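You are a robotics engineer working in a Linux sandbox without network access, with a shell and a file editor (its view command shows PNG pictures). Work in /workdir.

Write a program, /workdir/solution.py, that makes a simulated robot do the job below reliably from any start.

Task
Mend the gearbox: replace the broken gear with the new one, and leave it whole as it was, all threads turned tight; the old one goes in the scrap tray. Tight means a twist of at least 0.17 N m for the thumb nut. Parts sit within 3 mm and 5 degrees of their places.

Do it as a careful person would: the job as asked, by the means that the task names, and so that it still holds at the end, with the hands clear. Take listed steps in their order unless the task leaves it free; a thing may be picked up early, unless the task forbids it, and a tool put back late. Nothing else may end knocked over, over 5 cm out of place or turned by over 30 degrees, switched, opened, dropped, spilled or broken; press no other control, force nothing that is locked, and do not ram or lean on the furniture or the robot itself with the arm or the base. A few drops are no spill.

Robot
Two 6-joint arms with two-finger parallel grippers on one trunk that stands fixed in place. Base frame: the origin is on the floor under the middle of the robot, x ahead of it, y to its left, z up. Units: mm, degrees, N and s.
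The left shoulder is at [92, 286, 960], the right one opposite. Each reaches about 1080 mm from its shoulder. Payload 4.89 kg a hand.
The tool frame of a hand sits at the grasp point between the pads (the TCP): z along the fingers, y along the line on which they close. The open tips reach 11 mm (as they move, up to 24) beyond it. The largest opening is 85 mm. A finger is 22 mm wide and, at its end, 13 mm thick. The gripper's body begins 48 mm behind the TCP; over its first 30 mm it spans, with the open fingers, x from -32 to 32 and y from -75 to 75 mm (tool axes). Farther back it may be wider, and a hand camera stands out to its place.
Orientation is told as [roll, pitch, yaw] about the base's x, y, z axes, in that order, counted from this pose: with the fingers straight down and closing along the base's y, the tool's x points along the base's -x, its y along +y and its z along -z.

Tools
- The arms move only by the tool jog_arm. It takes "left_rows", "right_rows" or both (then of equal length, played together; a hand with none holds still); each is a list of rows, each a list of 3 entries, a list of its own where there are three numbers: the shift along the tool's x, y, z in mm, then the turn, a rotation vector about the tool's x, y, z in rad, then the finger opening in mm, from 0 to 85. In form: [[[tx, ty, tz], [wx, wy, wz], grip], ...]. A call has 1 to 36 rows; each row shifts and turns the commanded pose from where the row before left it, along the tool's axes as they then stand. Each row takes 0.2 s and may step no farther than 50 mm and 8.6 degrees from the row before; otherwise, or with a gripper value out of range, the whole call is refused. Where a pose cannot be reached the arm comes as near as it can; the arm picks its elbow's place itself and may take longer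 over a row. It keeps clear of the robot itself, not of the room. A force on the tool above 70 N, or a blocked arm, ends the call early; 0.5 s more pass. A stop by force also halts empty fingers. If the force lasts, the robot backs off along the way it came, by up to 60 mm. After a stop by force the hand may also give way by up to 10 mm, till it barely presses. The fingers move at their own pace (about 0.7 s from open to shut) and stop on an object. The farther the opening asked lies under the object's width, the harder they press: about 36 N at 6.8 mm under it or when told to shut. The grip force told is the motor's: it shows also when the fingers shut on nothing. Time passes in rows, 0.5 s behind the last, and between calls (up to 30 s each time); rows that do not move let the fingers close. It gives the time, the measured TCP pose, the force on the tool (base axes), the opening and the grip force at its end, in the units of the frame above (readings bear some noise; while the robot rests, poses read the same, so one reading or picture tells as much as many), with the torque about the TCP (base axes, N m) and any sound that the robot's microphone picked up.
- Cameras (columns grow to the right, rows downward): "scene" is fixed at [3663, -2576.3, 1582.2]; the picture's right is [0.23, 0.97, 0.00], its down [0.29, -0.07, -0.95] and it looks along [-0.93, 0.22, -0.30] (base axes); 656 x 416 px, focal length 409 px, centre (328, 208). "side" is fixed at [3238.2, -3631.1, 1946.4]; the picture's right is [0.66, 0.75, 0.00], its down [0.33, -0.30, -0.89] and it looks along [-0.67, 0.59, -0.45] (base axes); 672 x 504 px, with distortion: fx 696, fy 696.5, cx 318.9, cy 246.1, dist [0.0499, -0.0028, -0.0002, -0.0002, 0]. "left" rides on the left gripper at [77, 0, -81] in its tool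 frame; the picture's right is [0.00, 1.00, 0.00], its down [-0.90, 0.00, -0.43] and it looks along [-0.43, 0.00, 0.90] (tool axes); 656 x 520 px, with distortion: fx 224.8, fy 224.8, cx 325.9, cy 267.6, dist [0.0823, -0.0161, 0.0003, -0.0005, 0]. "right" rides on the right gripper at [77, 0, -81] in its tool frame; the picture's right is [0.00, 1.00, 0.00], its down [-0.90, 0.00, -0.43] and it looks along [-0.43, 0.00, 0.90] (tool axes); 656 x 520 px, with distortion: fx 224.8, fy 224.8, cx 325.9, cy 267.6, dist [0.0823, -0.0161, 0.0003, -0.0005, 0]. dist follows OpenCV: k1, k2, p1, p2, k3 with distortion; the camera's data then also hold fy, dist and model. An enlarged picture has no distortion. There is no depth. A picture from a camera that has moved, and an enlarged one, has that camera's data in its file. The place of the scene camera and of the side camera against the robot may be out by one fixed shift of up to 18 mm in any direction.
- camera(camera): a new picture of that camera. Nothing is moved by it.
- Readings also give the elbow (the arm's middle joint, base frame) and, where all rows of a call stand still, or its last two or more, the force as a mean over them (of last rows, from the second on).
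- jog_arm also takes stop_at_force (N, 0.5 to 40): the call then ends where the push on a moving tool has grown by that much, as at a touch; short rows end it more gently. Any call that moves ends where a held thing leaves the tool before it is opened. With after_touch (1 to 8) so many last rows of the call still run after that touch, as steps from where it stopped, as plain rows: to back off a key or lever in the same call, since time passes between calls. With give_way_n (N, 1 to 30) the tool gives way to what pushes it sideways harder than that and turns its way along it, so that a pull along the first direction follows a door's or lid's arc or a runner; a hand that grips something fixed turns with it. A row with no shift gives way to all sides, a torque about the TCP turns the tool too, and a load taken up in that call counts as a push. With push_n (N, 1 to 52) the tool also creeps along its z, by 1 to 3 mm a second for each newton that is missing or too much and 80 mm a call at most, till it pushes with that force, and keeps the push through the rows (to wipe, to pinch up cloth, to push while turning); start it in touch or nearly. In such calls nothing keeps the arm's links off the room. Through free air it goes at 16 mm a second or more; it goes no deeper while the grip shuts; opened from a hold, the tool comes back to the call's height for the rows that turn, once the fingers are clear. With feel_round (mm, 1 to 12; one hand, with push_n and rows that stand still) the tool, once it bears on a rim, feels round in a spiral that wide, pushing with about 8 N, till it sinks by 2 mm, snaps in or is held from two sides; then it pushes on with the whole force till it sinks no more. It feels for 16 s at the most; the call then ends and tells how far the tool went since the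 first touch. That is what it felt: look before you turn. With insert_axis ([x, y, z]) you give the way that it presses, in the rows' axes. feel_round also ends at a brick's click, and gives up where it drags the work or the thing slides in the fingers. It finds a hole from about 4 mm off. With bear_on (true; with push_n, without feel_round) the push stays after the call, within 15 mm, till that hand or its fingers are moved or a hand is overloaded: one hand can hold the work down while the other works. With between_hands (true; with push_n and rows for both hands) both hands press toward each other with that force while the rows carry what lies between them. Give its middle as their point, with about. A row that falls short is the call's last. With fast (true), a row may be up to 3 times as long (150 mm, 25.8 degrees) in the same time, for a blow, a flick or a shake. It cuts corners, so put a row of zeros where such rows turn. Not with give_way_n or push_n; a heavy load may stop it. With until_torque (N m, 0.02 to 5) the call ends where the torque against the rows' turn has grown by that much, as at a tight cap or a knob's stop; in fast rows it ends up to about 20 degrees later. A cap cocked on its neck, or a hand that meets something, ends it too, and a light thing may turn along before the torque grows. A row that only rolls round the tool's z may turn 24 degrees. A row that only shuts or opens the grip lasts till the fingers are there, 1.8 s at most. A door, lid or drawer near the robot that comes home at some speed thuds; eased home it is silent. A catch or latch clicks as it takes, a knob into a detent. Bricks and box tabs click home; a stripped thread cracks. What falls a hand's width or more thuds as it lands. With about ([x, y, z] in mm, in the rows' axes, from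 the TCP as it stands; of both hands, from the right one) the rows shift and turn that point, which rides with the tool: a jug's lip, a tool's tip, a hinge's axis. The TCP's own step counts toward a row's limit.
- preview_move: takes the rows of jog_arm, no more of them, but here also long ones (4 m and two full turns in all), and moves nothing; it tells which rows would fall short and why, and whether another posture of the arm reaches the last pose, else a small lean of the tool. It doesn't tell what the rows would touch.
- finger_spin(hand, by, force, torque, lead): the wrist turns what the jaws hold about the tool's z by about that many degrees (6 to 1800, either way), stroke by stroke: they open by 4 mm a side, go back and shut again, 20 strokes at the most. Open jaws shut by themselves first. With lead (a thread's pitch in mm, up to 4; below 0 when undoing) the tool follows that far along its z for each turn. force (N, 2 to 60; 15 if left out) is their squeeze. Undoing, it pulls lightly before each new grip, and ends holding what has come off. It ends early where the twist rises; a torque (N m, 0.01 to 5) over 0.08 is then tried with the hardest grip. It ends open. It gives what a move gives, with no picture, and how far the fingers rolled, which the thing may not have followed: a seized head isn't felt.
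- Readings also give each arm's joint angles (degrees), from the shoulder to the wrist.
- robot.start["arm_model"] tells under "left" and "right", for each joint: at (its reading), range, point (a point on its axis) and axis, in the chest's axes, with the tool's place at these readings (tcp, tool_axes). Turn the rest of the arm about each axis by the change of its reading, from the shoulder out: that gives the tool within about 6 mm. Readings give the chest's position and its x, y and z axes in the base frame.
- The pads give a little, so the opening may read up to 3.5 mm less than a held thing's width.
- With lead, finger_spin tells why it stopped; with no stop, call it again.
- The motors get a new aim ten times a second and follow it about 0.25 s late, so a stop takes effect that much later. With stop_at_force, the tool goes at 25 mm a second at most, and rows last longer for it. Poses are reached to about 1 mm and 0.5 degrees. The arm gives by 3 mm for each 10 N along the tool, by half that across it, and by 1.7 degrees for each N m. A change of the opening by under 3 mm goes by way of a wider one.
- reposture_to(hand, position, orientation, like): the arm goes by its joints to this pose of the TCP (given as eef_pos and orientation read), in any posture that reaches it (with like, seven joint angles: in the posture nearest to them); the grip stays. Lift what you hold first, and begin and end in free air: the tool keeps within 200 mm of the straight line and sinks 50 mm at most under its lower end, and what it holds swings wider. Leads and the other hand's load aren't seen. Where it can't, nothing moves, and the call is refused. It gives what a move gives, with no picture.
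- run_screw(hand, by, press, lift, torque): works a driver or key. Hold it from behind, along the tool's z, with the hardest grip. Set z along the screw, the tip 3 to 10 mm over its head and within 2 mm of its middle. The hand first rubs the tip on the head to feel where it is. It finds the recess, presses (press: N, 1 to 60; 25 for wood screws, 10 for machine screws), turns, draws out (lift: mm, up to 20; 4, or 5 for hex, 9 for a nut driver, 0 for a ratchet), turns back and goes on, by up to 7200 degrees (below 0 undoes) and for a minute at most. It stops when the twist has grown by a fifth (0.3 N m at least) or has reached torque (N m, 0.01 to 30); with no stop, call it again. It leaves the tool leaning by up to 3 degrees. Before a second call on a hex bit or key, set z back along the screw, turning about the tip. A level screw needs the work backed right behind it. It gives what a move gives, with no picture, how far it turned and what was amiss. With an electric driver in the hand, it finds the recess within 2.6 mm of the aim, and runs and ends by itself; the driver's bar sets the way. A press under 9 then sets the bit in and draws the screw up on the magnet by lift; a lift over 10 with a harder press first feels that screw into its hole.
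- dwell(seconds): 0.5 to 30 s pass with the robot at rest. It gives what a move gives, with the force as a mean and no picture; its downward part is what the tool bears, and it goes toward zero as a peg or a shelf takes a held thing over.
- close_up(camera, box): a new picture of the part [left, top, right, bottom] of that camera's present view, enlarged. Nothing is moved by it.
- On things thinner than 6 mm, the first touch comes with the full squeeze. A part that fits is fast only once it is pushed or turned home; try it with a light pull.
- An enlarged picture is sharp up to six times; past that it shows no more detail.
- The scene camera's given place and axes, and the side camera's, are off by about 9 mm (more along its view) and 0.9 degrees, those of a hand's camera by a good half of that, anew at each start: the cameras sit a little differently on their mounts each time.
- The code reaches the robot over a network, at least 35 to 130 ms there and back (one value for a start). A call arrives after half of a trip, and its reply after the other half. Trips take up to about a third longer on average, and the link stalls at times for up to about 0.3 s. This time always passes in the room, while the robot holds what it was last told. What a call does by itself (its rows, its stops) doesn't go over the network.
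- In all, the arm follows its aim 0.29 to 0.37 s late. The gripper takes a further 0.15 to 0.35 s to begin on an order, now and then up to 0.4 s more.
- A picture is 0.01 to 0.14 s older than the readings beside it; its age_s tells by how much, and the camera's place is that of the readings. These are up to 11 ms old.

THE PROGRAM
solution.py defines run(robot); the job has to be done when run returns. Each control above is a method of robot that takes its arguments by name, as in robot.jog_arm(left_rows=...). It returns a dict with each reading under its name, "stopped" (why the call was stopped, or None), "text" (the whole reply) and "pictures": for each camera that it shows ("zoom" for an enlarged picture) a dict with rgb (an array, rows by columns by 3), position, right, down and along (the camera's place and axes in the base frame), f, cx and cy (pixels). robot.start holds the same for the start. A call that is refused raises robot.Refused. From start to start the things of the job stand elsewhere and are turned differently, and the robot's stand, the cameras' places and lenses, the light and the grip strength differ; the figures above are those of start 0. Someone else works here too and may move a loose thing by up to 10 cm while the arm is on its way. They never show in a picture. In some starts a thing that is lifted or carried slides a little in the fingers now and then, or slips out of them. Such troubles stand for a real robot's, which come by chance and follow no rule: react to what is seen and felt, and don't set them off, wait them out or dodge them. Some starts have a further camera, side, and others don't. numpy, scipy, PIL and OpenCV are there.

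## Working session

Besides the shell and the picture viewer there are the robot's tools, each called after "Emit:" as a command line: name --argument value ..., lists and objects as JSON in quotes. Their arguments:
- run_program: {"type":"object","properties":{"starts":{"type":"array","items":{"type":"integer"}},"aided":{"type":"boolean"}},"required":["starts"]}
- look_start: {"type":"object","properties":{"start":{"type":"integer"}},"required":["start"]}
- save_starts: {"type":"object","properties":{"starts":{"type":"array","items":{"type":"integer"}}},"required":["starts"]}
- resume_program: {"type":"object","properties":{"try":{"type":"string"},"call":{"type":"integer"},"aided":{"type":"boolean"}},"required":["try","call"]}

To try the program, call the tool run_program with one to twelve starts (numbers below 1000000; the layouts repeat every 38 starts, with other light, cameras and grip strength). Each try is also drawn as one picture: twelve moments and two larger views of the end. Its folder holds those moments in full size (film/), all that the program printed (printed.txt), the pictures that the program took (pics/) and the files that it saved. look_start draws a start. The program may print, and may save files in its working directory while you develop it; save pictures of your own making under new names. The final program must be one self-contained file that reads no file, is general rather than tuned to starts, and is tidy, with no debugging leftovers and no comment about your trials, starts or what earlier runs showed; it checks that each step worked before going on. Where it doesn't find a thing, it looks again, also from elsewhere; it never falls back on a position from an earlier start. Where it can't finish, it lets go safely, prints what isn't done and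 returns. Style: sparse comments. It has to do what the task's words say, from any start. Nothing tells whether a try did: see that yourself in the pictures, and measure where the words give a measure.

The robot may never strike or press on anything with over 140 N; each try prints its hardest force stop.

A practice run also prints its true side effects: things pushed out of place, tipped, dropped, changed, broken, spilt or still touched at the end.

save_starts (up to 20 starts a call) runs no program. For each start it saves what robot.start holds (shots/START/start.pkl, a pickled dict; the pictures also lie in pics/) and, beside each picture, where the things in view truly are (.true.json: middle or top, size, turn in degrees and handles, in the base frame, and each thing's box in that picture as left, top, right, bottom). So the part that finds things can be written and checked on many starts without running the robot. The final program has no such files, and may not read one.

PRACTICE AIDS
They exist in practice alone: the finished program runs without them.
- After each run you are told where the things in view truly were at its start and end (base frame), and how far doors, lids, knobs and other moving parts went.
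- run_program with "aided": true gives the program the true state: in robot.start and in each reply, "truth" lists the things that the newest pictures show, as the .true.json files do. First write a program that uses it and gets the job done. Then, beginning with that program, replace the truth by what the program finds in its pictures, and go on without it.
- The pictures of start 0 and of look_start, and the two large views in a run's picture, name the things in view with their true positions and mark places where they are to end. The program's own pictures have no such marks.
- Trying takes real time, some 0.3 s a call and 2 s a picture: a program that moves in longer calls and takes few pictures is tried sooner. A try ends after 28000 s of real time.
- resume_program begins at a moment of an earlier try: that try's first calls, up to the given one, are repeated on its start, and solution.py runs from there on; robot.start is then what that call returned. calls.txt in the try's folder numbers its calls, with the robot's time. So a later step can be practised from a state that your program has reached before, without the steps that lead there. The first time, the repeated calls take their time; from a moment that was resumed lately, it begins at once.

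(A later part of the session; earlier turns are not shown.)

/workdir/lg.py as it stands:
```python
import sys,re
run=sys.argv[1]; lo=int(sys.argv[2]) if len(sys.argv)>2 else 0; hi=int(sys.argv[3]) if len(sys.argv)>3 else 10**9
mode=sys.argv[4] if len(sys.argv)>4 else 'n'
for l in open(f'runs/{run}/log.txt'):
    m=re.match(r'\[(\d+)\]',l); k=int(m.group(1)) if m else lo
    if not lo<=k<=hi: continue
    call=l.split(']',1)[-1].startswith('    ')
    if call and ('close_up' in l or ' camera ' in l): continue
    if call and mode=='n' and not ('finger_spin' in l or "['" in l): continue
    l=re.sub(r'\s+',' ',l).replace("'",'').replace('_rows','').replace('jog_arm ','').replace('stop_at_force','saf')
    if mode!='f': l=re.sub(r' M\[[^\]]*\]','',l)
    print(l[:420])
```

```bash
cd /workdir; ls; cat x1.py; python lg.py 013_start7 33 999 n | grep -E "RESULT|touch|seat|spin|LOOSEN|TIGHTEN"
```

```text
G.pkl
build.py
dev.py
he.pkl
kin.py
lg.py
lib0.py
lib1.py
lib2.py
mont.py
pics
rot.py
runs
shots
solution.py
src
start0
summ.py
t1.py
t2.py
t3.py
t4.py
t5.py
t6.py
t7.py
v
v1.py
x1.py


def _run(robot):
    job = Job(robot); job.survey()
    def twist(n, sign, count):
        hand = job.use(job.seat_hands(n)[0])
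        g = Frame(n.seat.p + 26.5 * UP, 0)
        hand.travel(job.bench, g.raised(35), 38); job.reach_round(hand, n, g)
        hand.set_grip(0)
        for a in range(1, count):
            hand.move(Frame(g.p, sign * 3 * a), settle=3)
        hand.set_grip(38); hand.rise(50, settle=4); job.check_seat(hand, n)
    part = job.nuts[1]
    note('LOOSEN'); twist(part, 1, 8)
    job.lift_off(part); hand = job.holder(part)
    seat = Frame(part.seat.p + THREAD * UP, hand.frame.yaw - 60 + hand.held.yaw)
    hand.travel(job.bench, (seat @ hand.held.inverse()).raised(19), settle=4)
    job.inspect(hand)
    pose = seat @ hand.held.inverse()
    for mode, dx, dy in (('f15',0,0),('f15',-0.8,0),('f15',0,1.0),('f15',-1.5,0),('round',-1.5,0),('round',0,2.5),('give',-1.3,0),('give',0,1.5)):
        q = Frame(pose.p + [dx,dy,0], pose.R)
        hand.move(q.raised(9), step=3, settle=2); hand.aim[:3] = hand.frame.p
        if mode == 'f15': hand.feel(q.raised(-2.5), 15, 1.0)
        else:
            hand.feel(q.raised(-2.5), 3, 1.0)
            note('touch', hand.frame.p - pose.p)
            if mode == 'round': hand.play(hand.still(6), True, push_n=8, feel_round=3)
            else: hand.play(hand.still(10), True, push_n=8, give_way_n=1)
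        note('RESULT', mode, dx, dy, hand.frame.p - pose.p, hand.force)
        hand.move(pose.raised(19), step=4, settle=2)
    job.screw_on(part)
    note('TIGHTEN'); twist(part, -1, 12)
[33] LOOSEN 
[47] seat thumb nut [-0.91 -0.54 0.8 ] 0.09 -9.34 0.98 
[52] 169.30 finger_spin {hand: right, by: -1800, lead: -1.0, force: 20} r [790.0, -68.6, 882.6] [-0.1, 0.1, 164.8] F[0.5, -0.3, -0.5] w35.9 g0.0 [fingers rolled: -870.0, strokes: 6] 
[53] 233.80 finger_spin {hand: right, by: -1800, lead: -1.0, force: 20} r [790.0, -68.4, 885.6] [0.1, -0.3, 164.5] F[-0.2, -0.1, 0.0] w37.2 g0.1 [fingers rolled: -720.0, strokes: 5] 
[54] 295.00 finger_spin {hand: right, by: -1800, lead: -1.0, force: 20} r [789.6, -68.6, 893.9] [0.6, -0.1, 164.4] F[-0.4, -0.9, 0.0] w24.0 g45.1 [fingers rolled: -720.0, strokes: 5, stopped: it has come off its thread and is still held] 
[61] RESULT f15 0 0 [0.21 0.05 0.4 ] [ 1.4 -1.5 6.1] 
[64] RESULT f15 -0.80 0 [0.31 0.05 0.4 ] [1.6 1.8 5.2] 
[67] RESULT f15 0 1.00 [0.71 0.15 0.6 ] [-1.7 -3.3 3.6] 
[70] RESULT f15 -1.50 0 [-1.09 0.15 4.5 ] [ 2.1 -1. 10.2] 
[73] touch [-0.29 0.55 4.3 ] 
[74] 341.90 {right: 6, push_n: 8, feel_round: 3} r [789.7, -67.4, 888.4] [0.8, 2.2, 122.1] F[-0.6, -1.0, 0.9] w24.0 g45.5 [the right tool went since the first touch: [0.2, 0.1, -0.2], stopped in row 6 (right hand): it sank and bears again, or is held from two sides; the commanded pose is now the measured one] 
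[74] RESULT round -1.50 0 [0.51 0.35 0.4 ] [-0.6 -1. 0.9] 
[77] touch [-0.09 3.05 5.4 ] 
[78] 356.00 {right: 6, push_n: 8, feel_round: 3} r [789.8, -67.5, 888.5] [0.8, 2.5, 122.5] F[0.6, -0.8, 2.3] w24.0 g44.9 [the right tool went since the first touch: [0.0, -2.5, -4.9], stopped in row 6 (right hand): it sank and bears again, or is held from two sides; the commanded pose is now the measured one] 
[78] RESULT round 0 2.50 [0.61 0.25 0.5 ] [ 0.6 -0.8 2.3] 
[81] touch [-0.79 0.15 4.5 ] 
[82] RESULT give -1.30 0 [0.21 0.25 0.5 ] [-1.4 -1.3 9.1] 
[85] touch [-0.09 0.95 3.9 ] 
[86] RESULT give 0 1.50 [0.41 0.15 0.5 ] [-0.4 -0.8 7.9] 
[92] 452.90 finger_spin {hand: right, by: 1800, lead: 1.0, force: 15, torque: 0.28} r [790.0, -67.8, 886.0] [-2.0, -2.0, -133.3] F[-1.0, 0.0, -1.0] w36.1 g0.0 [fingers rolled: 1050.0, strokes: 7] 
[93] 517.20 finger_spin {hand: right, by: 1800, lead: 1.0, force: 15, torque: 0.28} r [789.7, -68.2, 884.4] [-2.1, -1.5, -133.5] F[-1.0, 0.1, 0.4] w37.0 g0.1 [fingers rolled: 900.0, strokes: 6] 
[94] 553.00 finger_spin {hand: right, by: 1800, lead: 1.0, force: 15, torque: 0.28} r [790.7, -68.4, 883.8] [1.8, 2.3, 49.8] F[0.1, -0.8, 0.1] w36.4 g0.0 [fingers rolled: 227.0, strokes: 4, stopped: the twist at the wrist rose to the torque asked for] 
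[96] seat thumb nut [-0.26 -0.25 1.6 ] 0.68 6.43 0.93 
[96] TIGHTEN 
[115] seat thumb nut [-0.42 0.17 0.69] 0.76 -2.82 0.98 
```

```bash
cd /workdir; wc -l src/*; cat src/a_vision.py src/b_shapes.py
```

```text
  297 src/a_vision.py
  139 src/b_shapes.py
   90 src/c_bench.py
  176 src/d_hand.py
  445 src/e_job.py
  103 src/z_dev.py
 1250 total
"""Mends the gearbox: nuts and cover off, broken gear into the scrap tray, new gear in, cover and nuts back on."""
import copy
import math

import cv2
import numpy as np
from scipy import ndimage
from scipy.optimize import least_squares
from scipy.spatial.transform import Rotation

UP = np.array([0.0, 0.0, 1.0])


class Mishap(Exception):
    """A step went wrong and may be tried again."""


# ---- Geometry (mm and degrees)

def unit(v):
    return v / np.maximum(np.linalg.norm(v, axis=-1, keepdims=True), 1e-9)


def turn(vector):
    return Rotation.from_rotvec(np.asarray(vector, float), degrees=True).as_matrix()


def wrap(angle, period=360.0):
    return (angle + period / 2) % period - period / 2


def bearing(v):
    return math.degrees(math.atan2(v[1], v[0]))


def apart(a, b):
    return np.linalg.norm(np.asarray(a)[..., :2] - np.asarray(b)[..., :2], axis=-1)


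def lifted(xy, z=0.0):
    return np.c_[xy, np.full(len(xy), z)]


def ring(radius, count=96):
    angle = np.arange(count) * 2 * np.pi / count
    return np.c_[np.cos(angle), np.sin(angle)] * (radius(angle)[:, None] if callable(radius) else radius)


def oblong(half_x, half_y, corner=0.5):
    arc = ring(corner, 32)
    return np.vstack([arc.take(range(8 * k, 8 * k + 9), 0, mode="wrap") + np.multiply(sign, [half_x - corner, half_y - corner])
                      for k, sign in enumerate([(1, 1), (-1, 1), (-1, -1), (1, -1)])])


def spaced(curve, step):
    """Evenly spaced points of a closed curve, and its direction there."""
    closed = np.vstack([curve, curve[:1]])
    run = np.r_[0, np.cumsum(np.linalg.norm(np.diff(closed, axis=0), axis=1))]
    marks = np.arange(step / 2, run[-1], step)
    before, at, after = (np.stack([np.interp((marks + shift) % run[-1], run, c) for c in closed.T], 1)
                         for shift in (-0.1, 0, 0.1))
    return at, unit(after - before)


class Frame:
    """A rigid pose: a place and either three axes or a turn about the vertical."""

    def __init__(self, p, R=0.0):
        self.p = np.array(p, float)
        self.R = turn(UP * R) if np.isscalar(R) else R

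    def __call__(self, points):
        return np.asarray(points, float) @ self.R.T + self.p

    def __matmul__(self, other):
        return Frame(self(other.p), self.R @ other.R)

    def inverse(self):
        return Frame(-self.R.T @ self.p, self.R.T)

    def nudged(self, change):
        return self @ Frame(change[:3], turn(change[3:6]))

    def raised(self, height):
        return Frame(self.p + height * UP, self.R)

    @property
    def yaw(self):
        return bearing(self.R[:, 0])

    @property
    def tilt(self):
        return math.degrees(math.acos(np.clip(self.R[2, 2], -1, 1)))


# ---- Pictures

class Lens:
    """What is learnt about one hand camera: its mounting error and its colour cast."""

    def __init__(self):
        self.error = np.zeros(6)
        self.white = np.ones(3)


class View:
    """A picture with its geometry and its colour channels."""

    def __init__(self, picture, lens):
        self.lens = lens
        self.rgb = np.asarray(picture["rgb"])
        self.size = np.array(self.rgb.shape[1::-1])
        self.given = Frame(picture["position"], np.c_[picture["right"], picture["down"], picture["along"]])
        self.f = np.array([picture["f"], picture.get("fy", picture["f"])])
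        self.centre = np.array([picture["cx"], picture["cy"]]) - 0.5
        self.dist = np.array(picture.get("dist", np.zeros(5)), float)
        self.veil = lambda points: np.zeros(len(points), bool)
        self.channels = {}

    @property
    def camera(self):
        return self.given.nudged(self.lens.error)

    def project(self, points):
        local = self.camera.inverse()(points)
        xy = np.clip(local[..., :2] / np.maximum(local[..., 2:], 1e-3), -50, 50)
        if self.dist.any():
            k1, k2, p1, p2, k3 = self.dist
            x, y = xy[..., 0], xy[..., 1]
            r2 = np.minimum(x * x + y * y, 4.0)
            gain = 1 + r2 * (k1 + r2 * (k2 + r2 * k3))
            xy = np.stack([x * gain + 2 * p1 * x * y + p2 * (r2 + 2 * x * x),
                           y * gain + p1 * (r2 + 2 * y * y) + 2 * p2 * x * y], -1)
        return xy * self.f + self.centre

    def ray(self, pixel):
        xy = ((np.asarray(pixel, float) - self.centre) / self.f).reshape(1, 1, 2)
        return self.camera.R @ unit(np.r_[cv2.undistortPoints(xy, np.eye(3), self.dist).ravel(), 1])

    def at_height(self, pixel, z):
        ray, origin = self.ray(pixel), self.camera.p
        return origin + ray * (z - origin[2]) / min(ray[2], -1e-3)

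    def inside(self, pixels, margin=0):
        return ((pixels >= margin) & (pixels <= self.size - 1 - margin)).all(-1)

    def pixel_area(self, point):
        """How many square mm, across the line of sight, one pixel covers at a point."""
        local = self.camera.inverse()(point)
        return max(local[2], 1.0) ** 3 / np.linalg.norm(local) / self.f.prod()

    def channel(self, name):
        if not self.channels:
            smooth = cv2.GaussianBlur(self.rgb.astype(np.float32), (0, 0), 0.8)
            r, g, b = np.moveaxis(np.log(smooth / self.lens.white.astype(np.float32) + 10), -1, 0)
            light = (r + g + b) / 3
            self.channels = dict(light=light, dark=np.percentile(light, 92) - np.maximum(r, b), yellow=r - b,
                                 blue=b - r, red=r - g, brass=(r + g) / 2 - b + 0.5 * r)
        return self.channels[name]

    def sample(self, image, pixels, outside=np.nan):
        values = ndimage.map_coordinates(image, [pixels[..., 1], pixels[..., 0]], order=1, mode="nearest")
        return np.where(self.inside(pixels), values, outside)

    def balance(self):
        """Takes the brightest large surface, the bench, as white."""
        pixels = self.rgb.reshape(-1, 3).astype(float)
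        level = pixels.min(1)
        low, high = np.percentile(level, [82, 97])
        white = np.median(pixels[(level >= low) & (level <= high)], 0)
        self.lens.white = white / white.mean()
        self.channels = {}


# ---- Fitting outlines to pictures

class Outline:
    """A closed curve drawn up from low to high; the channel is higher inside it than outside."""

    def __init__(self, curve, low, high, channel, step, at=(0, 0)):
        xy, tangent = spaced(curve, step)
        self.xy, self.normal = xy + at, lifted(tangent[:, ::-1] * (1, -1))
        self.low, self.high, self.channel = low, high, channel

    def seen_from(self, eye):
        facing = ((eye[:2] - self.xy) * self.normal[:, :2]).sum(1) > 0
        near, far = (self.low, self.high) if eye[2] > self.high else (self.high, self.low)
        return np.c_[self.xy, np.where(facing, near, far)]


def hidden(points, eye, blockers):
    """Which points lie behind an upright box (x, y, half_x, half_y, low, high); without half_y, a cylinder."""
    result = np.zeros(len(points), bool)
    for x, y, half_x, half_y, low, high in blockers:
        for z in np.linspace(low, high, 2 + int((high - low) / 3)):
            part = (z - points[:, 2]) / (eye[2] - points[:, 2] + 1e-9)
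            offset = np.abs(points[:, :2] + part[:, None] * (eye[:2] - points[:, :2]) - (x, y))
            within = np.hypot(*offset.T) < half_x if half_y is None else (offset < (half_x, half_y)).all(1)
            result |= within & (part > 1e-4) & (part < 1)
    return result


class Shape:
    """The outlines of a thing, whose frame lies in the middle of its underside, and what hides them."""

    def __init__(self, outlines, blockers=()):
        self.outlines, self.blockers = outlines, blockers

    def visible(self, view, frame):
        eye = frame.inverse()(view.camera.p)
        for outline in self.outlines:
            points = outline.seen_from(eye)
            shown = view.inside(view.project(frame(points)), 3) & ~view.veil(frame(points))
            shown &= ~hidden(points, eye, self.blockers)
            yield points[shown], outline.normal[shown], view.channel(outline.channel)


class Matches:
    """Points of a shape's outline, each paired with the picture edge found across from it."""

    def __init__(self, view, shape, frame, reach):
        self.view = view
        steps = np.arange(-reach - 1.5, reach + 1.6, 0.5)
        offsets = steps[2:-2]
        found = []
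        for points, normals, image in shape.visible(view, frame):
            pixels = view.project(frame(points))
            along = unit(view.project(frame(points + 0.1 * np.cross(UP, normals))) - pixels)
            across = along[:, ::-1] * (1, -1)
            across *= np.sign(((view.project(frame(points + 0.1 * normals)) - pixels) * across).sum(1))[:, None]
            line = pixels[:, None] + steps[:, None] * across[:, None]
            profile = sum(view.sample(image, line + k * along[:, None]) for k in (-0.8, 0, 0.8)) / 3
            fall = np.nan_to_num(profile[:, :-4] - profile[:, 4:])
            peak = (fall[:, 1:-1] >= fall[:, :-2]) & (fall[:, 1:-1] >= fall[:, 2:])
            best = 1 + np.argmax(peak * fall[:, 1:-1] * (1 - 0.5 * (offsets[1:-1] / reach) ** 2), 1)
            rows = np.arange(len(best))
            before, top, after = (fall[rows, best + k] for k in (-1, 0, 1))
            shift = offsets[best] + np.clip(0.25 * (before - after) / np.minimum(before - 2 * top + after, -1e-6), -1, 1)
            weight = np.clip(top / 0.15, 0, 1) * (top > 0.04) * peak[rows, best - 1]
            found.append((points, pixels + shift[:, None] * across, across, weight))
        self.points, self.pixels, self.across, self.weight = (np.concatenate(a) for a in zip(*found))

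    def misses(self, frame):
        return ((self.view.project(frame(self.points)) - self.pixels) * self.across).sum(1)

    def residuals(self, frame):
        return self.weight * self.misses(frame)

    def share(self, frame):
        """The part of the visible outline that lies on an edge."""
        if len(self.weight) < 25:
            return 0.0
        tolerance = max(1.2, 0.25 / math.sqrt(self.view.pixel_area(frame.p)))
        return float(((np.abs(self.misses(frame)) < tolerance) & (self.weight > 0.3)).mean())


def solve(residuals, start, spread, scale):
    """Robust least squares; spread tells how far each unknown may be from zero."""
    def terms(x):
        r = residuals(x) / scale
        return np.r_[np.sign(r) * np.sqrt(np.log1p(r * r)), x / spread]

    return least_squares(terms, start, x_scale=np.minimum(spread, 1.0), max_nfev=12).x


def scan(view, shape, pivot, within, spread):
    """Tries ever closer clouds of poses for the one with the most contrast across the outline."""
    random = np.random.default_rng(0)
    best, width = np.zeros((1, 6)), 1.5 * spread
    for probe, count in ((2.0, 1200), (1.4, 600), (0.9, 500), (0.6, 400)):
        tries = np.vstack([best, best[random.integers(len(best), size=count)] + random.uniform(-1, 1, (count, 6)) * width])
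        turns, score = turn(tries[:, 3:]).transpose(0, 2, 1), np.zeros(len(tries))
        for points, normals, image in shape.visible(view, pivot.nudged(best[0]) @ within):
            inner, outer = (view.sample(image, view.project(pivot(within((points + side * normals)[::2]) @ turns + tries[:, None, :3])))
                            for side in (-probe, probe))
            score += np.clip(np.nan_to_num(inner - outer), -0.3, 0.3).sum(1)
        best, width = tries[np.argsort(-score)[:6]], width * 0.35
    return best[0]


def fit(view, shape, frame, spread, axes=None):
    """Shifts and turns a frame till the shape lies on the picture's edges; gives it and the share that matches."""
    spread = np.array(spread, float)
    pivot = Frame(frame.p, frame.R if axes is None else axes)
    within = pivot.inverse() @ frame
    free, change = spread > 0, scan(view, shape, pivot, within, spread)

    def moved(x):
        change[free] = x
        return pivot.nudged(change) @ within

    x = change[free]
    for reach in (7, 4, 2.5):
        matches = Matches(view, shape, moved(x), reach)
        x = solve(lambda y: matches.residuals(moved(y)), x, spread[free], reach / 4)
    show(view, shape, moved(x), matches)  # dev
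    return moved(x), matches.share(moved(x))


# ---- The gearbox and its parts

STUD, PINION = 68.0, 36.5
GEAR_SEAT, COVER_SEAT, NUT_SEAT = 94.6, 111.0, 115.0
PIN_TOP, STUD_TOP, BOX_TOP = 110.0, 126.0, 129.0
THREAD, PITCH, TIGHT = 6.3, 1.0, 0.28
TOOTH, PINION_TOOTH = 360 / 14, 360 / 10
KNOB = np.array([0, 0, COVER_SEAT + 11.5])
BOX_CORNERS = np.vstack([lifted(oblong(105, 50)), lifted(oblong(84, 30), BOX_TOP)])
BOX_SOLIDS = [(0, -2.5, 100, 45, 0, 8), (0, 0, 81, 29, 8, 94), (0, 0, 81, 24, 94, NUT_SEAT), (0, 0, 81, 13, NUT_SEAT, BOX_TOP)]


def gear_shape(teeth, root, tip):
    flank = [(root - 0.12, 2.0), (tip - 3.0, 2.0), (tip, 0.8)]
    tooth = np.array([(x, -y) for x, y in flank] + flank[::-1])
    rim = np.vstack([tooth @ turn(UP * 360 * k / teeth)[:2, :2].T for k in range(teeth)])
    return Shape([Outline(rim, 6, 6, "brass", 0.8), Outline(ring(2.75), 15, 15, "dark", 0.6)], [(0, 0, 8.3, None, 6.5, 14.9)])


def nut_outline(x=0.0, z=0.0):
    return Outline(ring(lambda a: 11.88 + 0.5 * np.cos(12 * a)), z + 3.8, z + 13, "dark", 0.7, (x, 0))


def cover_outlines(z=0.0):
    return [Outline(oblong(79.9, 23.9), z + 1, z + 3.9, "blue", 2.0), Outline(ring(7.5), z + 4, z + 17.7, "blue", 1.0)]


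GEAR = gear_shape(14, 17.25, 23.55)
SMALL_GEAR = gear_shape(10, 11.25, 17.55)
NUT = Shape([nut_outline()])
COVER = Shape(cover_outlines(), [(0, 0, 7, None, 5, 17)])
TRAY = Shape([Outline(oblong(59.5, 49.5, 12), 22, 27, "red", 2.0)])
GEARBOX = Shape([Outline(oblong(99.75, 44.8, 1.0), 0, 8.2, "yellow", 2.5, (0, -2.5)), *cover_outlines(COVER_SEAT),
                 *(nut_outline(x, NUT_SEAT) for x in (-STUD, STUD))],
                [(0, 0, 81, 29, 88, 94), (0, 0, 80, 24, 112.5, 114), (0, 0, 7, None, 116, 128),
                 *((x, 0, 11.3, None, 120, 127) for x in (-STUD, STUD))])


class Part:
    """A loose thing: how it looks, how it is held, where it belongs, and where it is now."""

    def __init__(self, name, kind, seat=None, place="box"):
        self.name, self.seat, self.frame, self.place = name, seat, seat, place
        self.shape, self.colour, self.area, self.middle, self.period, rim, self.width, self.grip_height = {
            "nut": (NUT, "black", (330, 1000), 8.5, 30, ring(12.5), 24.5, 26.5),
            "cover": (COVER, "blue", (90, 500), 11.5, 180, oblong(80, 24), 16, 29),
            "gear": (GEAR, "brass", (450, 1800), 7, TOOTH, ring(23.5), 16, 31.2),
            "tray": (TRAY, "red", (3000, 16000), 14, 180, oblong(60, 50, 12), 0, 0)}[kind]
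        self.kind, self.likeness = kind, 0.6
        self.footprint = np.vstack([lifted(spaced(rim * part, 6)[0]) for part in (1, 0.7, 0.4, 0.15)])

    def surroundings(self, frame, margin):
        """Points that bound the part, with a margin all round."""
        rim = frame(self.footprint + margin * unit(self.footprint))
        return np.vstack([rim, rim + 2 * self.middle * UP])


def blobs(view, colour, without=()):
    """The middles and sizes, in pixels, of the patches of a colour that lie outside some convex bodies."""
    blue, red, yellow, dark = map(view.channel, ("blue", "red", "yellow", "dark"))
    mask = dict(blue=(blue > 0.62) & (blue + red > 0.25),
                brass=(yellow > 0.38) & (red < 0.55 * yellow) & (dark < 1.5),
                black=(dark > 0.95) & (np.abs(yellow) < 0.35),
                red=(red > 0.55) & (yellow < 1.35 * red))[colour].astype(np.uint8)
    for corners in without:
        cv2.fillConvexPoly(mask, cv2.convexHull(np.round(view.project(corners)).astype(np.int32)), 0)
    count, _, stats, centres = cv2.connectedComponentsWithStats(mask)
    return [(centres[k], stats[k, cv2.CC_STAT_AREA]) for k in range(1, count) if stats[k, cv2.CC_STAT_AREA] >= 6]


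def box_likeness(view, knob):
    """How well two dark nuts and a blue plate surround a knob, and the turn at which they do."""
    yaws = np.arange(0, 180, 2.0)
    way = lifted(ring(1.0, 180)[:90])[:, None]

    def values(channel, places, z):
        x, y = np.array(places, float).T[:, None, :, None]
        return view.sample(view.channel(channel), view.project(knob + x * way + y * np.cross(UP, way) + z * UP), 0)

    dark = np.minimum(*(values("dark", ring(7.5, 8) + (x, 0), 2).mean(1) for x in (-STUD, STUD)))
    blue = np.clip(values("blue", [(x, y) for x in (-50, -22, 22, 50) for y in (-19, 19)], -7), 0, 0.3).mean(1)
    score = np.clip(dark - 0.4, 0, 1.2) * np.clip(10 * blue, 0, 1)
    best = int(np.argmax(ndimage.uniform_filter1d(score, 5, mode="wrap")))
    return score[best], yaws[best]


def find_gearbox(views):
    """Triangulates the blue knob that has a thumb nut on either side."""
    sights = [(view, view.ray(pixel), area) for view in views for pixel, area in blobs(view, "blue")]
    best, found = 0.35, None
    for k, (one, a, area_a) in enumerate(sights):
        for two, b, area_b in sights[:k]:
            if one is two or a @ b > math.cos(math.radians(20)):
                continue
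            s, t = np.linalg.lstsq(np.c_[a, -b], two.camera.p - one.camera.p, rcond=None)[0]
            p, q = one.camera.p + s * a, two.camera.p + t * b
            areas = area_a * one.pixel_area(p), area_b * two.pixel_area(q)
            if min(s, t) < 80 or np.linalg.norm(p - q) > 25 or min(areas) < 60 or max(areas) > 700:
                continue
            (score_a, yaw_a), (score_b, yaw_b) = box_likeness(one, p), box_likeness(two, q)
            if min(score_a, score_b) > best and abs(wrap(yaw_a - yaw_b, 180)) < 12:
                best = min(score_a, score_b)
                found = Frame((p + q) / 2 - KNOB, yaw_a + wrap(yaw_b - yaw_a, 180) / 2)
    return found


def calibrate(views, box):
    """Finds the gearbox's pose and the cameras' mounting errors together; gives the pose and the views that agree."""
    fits = {0: [], 180: []}
    for view in views:
        knob = box(KNOB)
        spots = [view.at_height(pixel, knob[2]) for pixel, area in blobs(view, "blue") if area * view.pixel_area(knob) > 60]
        spot = min(spots, key=lambda p: apart(p, knob), default=knob)
        for half_turn, found in fits.items():
            found.append((view, *fit(view, GEARBOX, Frame(spot - KNOB, box.yaw + half_turn), [2, 2, 6, 0.7, 0.7, 2.5])))
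    half_turn = max(fits, key=lambda k: sum(share for _, _, share in fits[k]))
    box = Frame(box.p, box.yaw + half_turn)
    matches = [Matches(view, GEARBOX, frame, 2.5) for view, frame, share in fits[half_turn] if share > 0.55]
    if not matches:
        return box, []
    lenses = list({id(view.lens): view.lens for view in views}.values())

    def placed(x):
        for k, lens in enumerate(lenses):
            lens.error = x[4 + 6 * k:10 + 6 * k].copy()
        return box.nudged(np.r_[x[:3], 0, 0, x[3]])

    def residuals(x):
        frame = placed(x)
        return np.concatenate([m.residuals(frame) for m in matches])

    spread = np.r_[30, 30, 30, 10, np.tile([4, 4, 4, 0.5, 0.5, 0.5], len(lenses))]
    x = np.r_[np.zeros(4), np.concatenate([lens.error for lens in lenses])]
    for scale in (30, 4, 1):
        x = solve(residuals, x, spread, scale)
    frame = placed(x)
    return frame, [m.view for m in matches if m.share(frame) > 0.5]
```

```bash
cd /workdir; cat src/c_bench.py src/d_hand.py
```

```text
# ---- The bench

def bare_pixels(view, seeds):
    """The plain, uncoloured patches of a picture that hold many of the seeds, points on the bench."""
    slope = 0
    for name in ("light", "yellow"):
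        smooth = cv2.GaussianBlur(view.channel(name), (0, 0), 0.7)
        slope = np.maximum(slope, np.hypot(*np.gradient(smooth)))
    plain = (slope < 0.022) & (np.abs(view.channel("yellow")) < 0.16) & (np.abs(view.channel("red")) < 0.13)
    labels, _ = ndimage.label(ndimage.binary_erosion(plain & (view.channel("dark") < 0.9), iterations=3, border_value=1))
    pixels = view.project(seeds)
    x, y = np.round(pixels[view.inside(pixels)]).astype(int).T
    names, counts = np.unique(labels[y, x][labels[y, x] > 0], return_counts=True)
    return ndimage.binary_dilation(np.isin(labels, names[counts >= 0.12 * counts.sum()]), iterations=4).astype(np.float32)


class Bench:
    """A map of the bench top: where it is bare, and how high things may stand on it."""
    CELL, CORNER, CELLS, TALLEST = 5.0, np.array([250.0, -750.0]), (230, 300), 290
    MARGINS = (0, 10, 20, 35)

    def __init__(self, box, views):
        self.z = box.p[2]
        self.points = lifted(np.indices(self.CELLS).reshape(2, -1).T * self.CELL + self.CORNER, self.z).reshape(*self.CELLS, 3)
        seeds = box(lifted(spaced(oblong(140, 85, 40), 8)[0]))
        masks = [bare_pixels(view, seeds) for view in views]
        self.masks = masks  # dev
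        heights = np.full(self.CELLS, float(self.TALLEST))
        for height in range(0, self.TALLEST, 10):
            unknown = heights == self.TALLEST
            votes = sum(view.sample(mask, view.project(self.points[unknown] + height * UP), 0) > 0.5
                        for view, mask in zip(views, masks))
            heights[unknown] = np.where(votes >= 2, height, self.TALLEST)
        labels, _ = ndimage.label(heights == 0)
        self.bare = labels == np.argmax(np.bincount(labels.ravel())[1:]) + 1
        outline = cv2.convexHull(np.argwhere(self.bare)[:, ::-1].astype(np.int32))
        self.top = cv2.fillConvexPoly(np.zeros(self.CELLS, np.uint8), outline, 1) > 0
        self.edge = ndimage.distance_transform_edt(self.top) * self.CELL
        tall = ((heights == self.TALLEST) & (self.edge > 15)).astype(np.uint8)
        tall = cv2.morphologyEx(tall, cv2.MORPH_CLOSE, self.disc(45)) > 0
        heights *= self.edge > 15
        heights[tall] = self.TALLEST
        # The tall thing behind the work, the leaflet, leans away from it.
        for depth in range(120, 0, -5):
            heights[tall & ~tall[self.cells(self.points - depth * box.R[:, 1])]] = 30 + 2.1 * depth
        local = box.inverse()(self.points)[..., :2]
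        heights[(np.abs(local) < (108, 55)).all(-1)] = 0
        for x, y, half_x, half_y, _, high in BOX_SOLIDS:
            heights[(np.abs(local - (x, y)) < (half_x + 2, half_y + 2)).all(-1)] = high
        self.fixed = heights
        self.furnish([])

    def disc(self, radius):
        return cv2.getStructuringElement(cv2.MORPH_ELLIPSE, (2 * round(radius / self.CELL) + 1,) * 2)

    def cells(self, points):
        cells = np.round((np.asarray(points)[..., :2] - self.CORNER) / self.CELL).astype(int)
        return tuple(np.moveaxis(np.clip(cells, 0, np.array(self.CELLS) - 1), -1, 0))

    def forget(self, point, radius):
        """Takes a loose thing out of the map."""
        self.fixed[(apart(self.points, point) < radius) & (self.fixed < 60)] = 0

    def furnish(self, parts):
        """Brings the loose parts into the map as they lie now."""
        heights, free = self.fixed.copy(), self.bare.copy()
        for part in parts:
            cells = self.cells(part.frame(part.footprint))
            heights[cells], free[cells] = np.maximum(heights[cells], 2 * part.middle), False
        self.heights = [cv2.dilate(heights, self.disc(margin)) for margin in self.MARGINS]
        self.room = ndimage.distance_transform_edt(free) * self.CELL

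    def headroom(self, points, level=2):
        return points[..., 2] - self.z - self.heights[level][self.cells(points)]

    def risk(self, points):
        """A measure of how near to something the points of a hand come."""
        return sum(np.clip(3 - self.headroom(points, level), 0, 30).sum() / 3 ** level for level in range(len(self.MARGINS)))

    def confirm_bare(self, view, points):
        """Checks a patch of the bench in a new picture, and notes it if something lies there now."""
        points = points[~view.veil(points)]
        yellow, red, dark = (view.sample(view.channel(name), view.project(points), 0) for name in ("yellow", "red", "dark"))
        taken = points[(np.abs(yellow) > 0.25) | (red > 0.3) | (dark > 1.15)]
        if len(taken) <= 2:
            return True
        self.bare[self.cells(taken)] = False
        return False


# ---- The hands. A hand's frame is its tool frame turned upright: z toward the wrist, the camera toward -x.

FLIP = np.diag([-1.0, 1.0, -1.0])
FINGER_TIP = 23.5


def frame_of(stance):
    """A stance is x, y, z, the turn about the vertical, and the wrist's lean toward x and y."""
    return Frame(stance[:3], turn([-stance[5], stance[4], 0]) @ turn(UP * stance[3]))


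class Hand:
    def __init__(self, robot, side):
        self.robot, self.side = robot, side
        self.sign = 1 if side == "left" else -1
        self.shoulder = np.array([60.0, 420.0 * self.sign, 960.0])
        self.home = Frame([450, 330 * self.sign, 1100])
        self.grip, self.part, self.held = 85.0, None, None
        self.read(robot.start)
        self.aim = self.stance(self.frame)
        self.lens = Lens()
        self.first = View(robot.start["pictures"][side], self.lens)
        self.mount = self.frame.inverse() @ self.first.given

    def read(self, reply):
        self.frame = Frame(reply[self.side + "_eef_pos"],
                           Rotation.from_euler("xyz", reply[self.side + "_orientation"], degrees=True).as_matrix())
        self.width = reply[self.side + "_gripper_width"]
        self.force = np.array(reply[self.side + "_ft_force"])

    def arm(self, frame):
        """The heading of the arm's plane, the forearm's end, and the reach left over, for a pose of the hand."""
        wrist = frame([0, 0, 242]) - self.shoulder
        heading = bearing(wrist) + self.sign * math.degrees(math.asin(min(134 / np.hypot(*wrist[:2]), 1)))
        normal = turn(UP * heading)[:, 1]
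        end = wrist + 100 * unit(np.cross(frame.R[:, 2], normal)) + 134 * self.sign * normal
        return heading, end + self.shoulder, min(817 - np.linalg.norm(end), np.hypot(*end[:2]) - 200)

    def spare(self, frame):
        return self.arm(frame)[2]

    def stance(self, frame):
        lean = frame.tilt * unit(frame.R[:2, 2])
        yaw, heading = bearing(turn([lean[1], -lean[0], 0]) @ frame.R[:, 0]), self.arm(frame)[0]
        return np.r_[frame.p, heading + wrap(yaw - heading), lean]

    def twist(self, frame):
        return abs(self.stance(frame)[3] - self.arm(frame)[0])

    def leaning(self, frame, angle, about):
        """The pose tipped toward the shoulder about a point."""
        pivot = Frame(about, turn(angle * np.cross(UP, unit((self.shoulder - about) * (1, 1, 0)))))
        return pivot @ Frame(frame.p - about, frame.R)

    def within_reach(self, frame, about=None):
        for angle in range(0, 60, 2):
            tipped = self.leaning(frame, angle, frame.p if about is None else about)
            if self.spare(tipped) > 3:
                break
        return tipped

    def body(self, frame, opening=None, load=False):
        """Points on the underside of the hand and the forearm; also of the fingers, if their opening is given."""
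        points = [(x, side * (opening / 2 + y), z) for x in (-11, 11) for side in (-1, 1)
                  for y, z in ((0, -FINGER_TIP), (13, -FINGER_TIP), (30, 5), (42, 28)) if opening]
        points += [(x, y, 48) for x in (-32, 0, 32) for y in range(-75, 76, 25)]
        points += [(x, y, 58) for x in (-55, -80, -105) for y in (-28, 0, 28)]
        points = np.vstack([points, lifted(ring(52, 12), 110)])
        if load and self.part:
            points = np.vstack([points, self.held(self.part.footprint)])
        end = self.arm(frame)[1]
        forearm = [end + (self.shoulder + 350 * UP - end) * part + lifted(ring(35, 6), -40) for part in (0, 0.1, 0.2)]
        return np.vstack([frame(points), *forearm])

    def rows(self, goal, step, count=None):
        change = goal - self.aim
        angle = abs(change[3]) + np.linalg.norm(change[4:])
        count = count or max(1, math.ceil(np.linalg.norm(change[:3]) / step), math.ceil(angle / 8.2))
        frames = [frame_of(self.aim + change * k / count) for k in range(count + 1)]
        self.aim = goal.copy()
        moves = [a.inverse() @ b for a, b in zip(frames, frames[1:])]
        return [[(FLIP @ m.p).tolist(), (FLIP @ Rotation.from_matrix(m.R).as_rotvec()).tolist(), self.grip] for m in moves]

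    def still(self, count):
        return [[[0, 0, 0], [0, 0, 0], self.grip]] * count

    def follow(self, reply, rebased=False):
        """Takes in a reply; notices a part that has left the fingers."""
        self.read(reply)
        measured, aim = self.stance(self.frame), frame_of(self.aim)
        if rebased or reply["stopped"] or np.linalg.norm(self.frame.p - aim.p) > 4 or np.abs(measured - self.aim)[3:].max() > 2:
            self.aim = measured
        if self.part:
            self.part.frame = self.frame @ self.held
            if self.width < self.part.width - 5 or "left the tool" in (reply["stopped"] or ""):
                part, self.part = self.part, None
                part.place = None
                raise Mishap(f"the {part.name} slipped out of the fingers")
        return reply["stopped"]

    def play(self, rows, rebased=False, **options):
        for first in range(0, len(rows), 36):
            reply = self.robot.jog_arm(**{self.side + "_rows": rows[first:first + 36]}, **options)
            if first + 36 < len(rows) and not reply["stopped"]:
                continue
            return self.follow(reply, rebased)

    def move(self, *frames, settle=0, step=None):
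        rows = []
        for frame in frames:
            goal = self.stance(frame)
            if np.abs(goal - self.aim).max() > 0.05:
                rows += (self.still(1) if rows else []) + self.rows(goal, step or (28 if self.part else 45))
        stopped = self.play(rows + self.still(settle))
        if stopped:
            raise Mishap(f"the {self.side} arm was stopped: {stopped}")

    def feel(self, frame, force, step=4.0):
        """Goes slowly toward a pose; tells whether it touched something first."""
        return bool(self.play(self.rows(self.stance(frame), step), stop_at_force=force))

    def rise(self, height, settle=0):
        self.move(self.within_reach(frame_of(self.aim).raised(height)), settle=settle, step=10)

    def set_grip(self, opening):
        self.grip = float(opening)
        self.play(self.still(2))

    def travel(self, bench, goal, opening=None, settle=0):
        """Goes to a pose: up as far as need be, across, and down."""
        start = frame_of(self.aim)
        self.grip = self.grip if opening is None else float(opening)
        for z in np.arange(min(start.p[2], goal.p[2]), bench.z + 380, 12):
            corners = [self.within_reach(f.raised(z - f.p[2])) if z > f.p[2] else f for f in (start, goal)]
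            a, b = map(self.stance, corners)
            count = 2 + int(apart(a, b) / 15 + abs(a[3] - b[3]) / 10)
            if all(bench.headroom(self.body(frame_of(s), max(self.grip, self.width), True)).min() > 12 for s in np.linspace(a, b, count)):
                break
        self.move(*corners, goal, settle=settle)

    def spin(self, by, **options):
        reply = self.robot.finger_spin(hand=self.side, by=by, lead=math.copysign(PITCH, by), **options)
        return self.follow(reply, True) or ""

    def viewpoint(self, target, distance, yaw=0, lean=0):
        """A pose from which the camera looks at a point; yaw counts from the line from the shoulder."""
        frame = Frame(target, bearing(target - self.shoulder) + yaw)
        frame = frame.nudged(np.r_[-self.mount(distance * unit(np.array([0, -0.12, 1]))), 0, 0, 0])
        return self.within_reach(self.leaning(frame, lean, target), target)

    def seen(self, picture, at_load=False):
        view = View(picture, self.lens)
        view.hand = view.given @ self.mount.inverse()
        half, local = self.width / 2, view.hand.inverse()
        blockers = [(0, side * (half + y), 11.8, y + 0.5, low, high) for side in (-1, 1)
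                    for y, low, high in ((8, -FINGER_TIP - 0.5, -10), (12, -10, 12), (24, 12, 48))] + [(0, 0, 34, 75, 46, 60)]
        if self.part and not at_load:
            rim = self.held(self.part.footprint)
            blockers.append((*self.held.p[:2], *(np.ptp(rim[:, :2], axis=0) / 2 + 4), rim[:, 2].min() - 2, rim[:, 2].max() + 15))
        view.veil = lambda points: hidden(local(points), local(view.camera.p), blockers)
        return view

    def look(self):
        return self.seen(self.robot.camera(camera=self.side)["pictures"][self.side])

    def close_up(self, points, at_load=False):
        present = copy.copy(self.first)
        present.given = self.frame @ self.mount
        pixels = present.project(points)
        low, high = pixels.min(0) - 6, pixels.max(0) + 6
        half = np.minimum(np.maximum((high - low) / 2, present.size / 12), present.size / 2)
        middle = np.clip((low + high) / 2, half, present.size - half)
        box = [int(v) for v in (*(middle - half), *(middle + half))]
        return self.seen(self.robot.close_up(camera=self.side, box=box)["pictures"]["zoom"], at_load)
```

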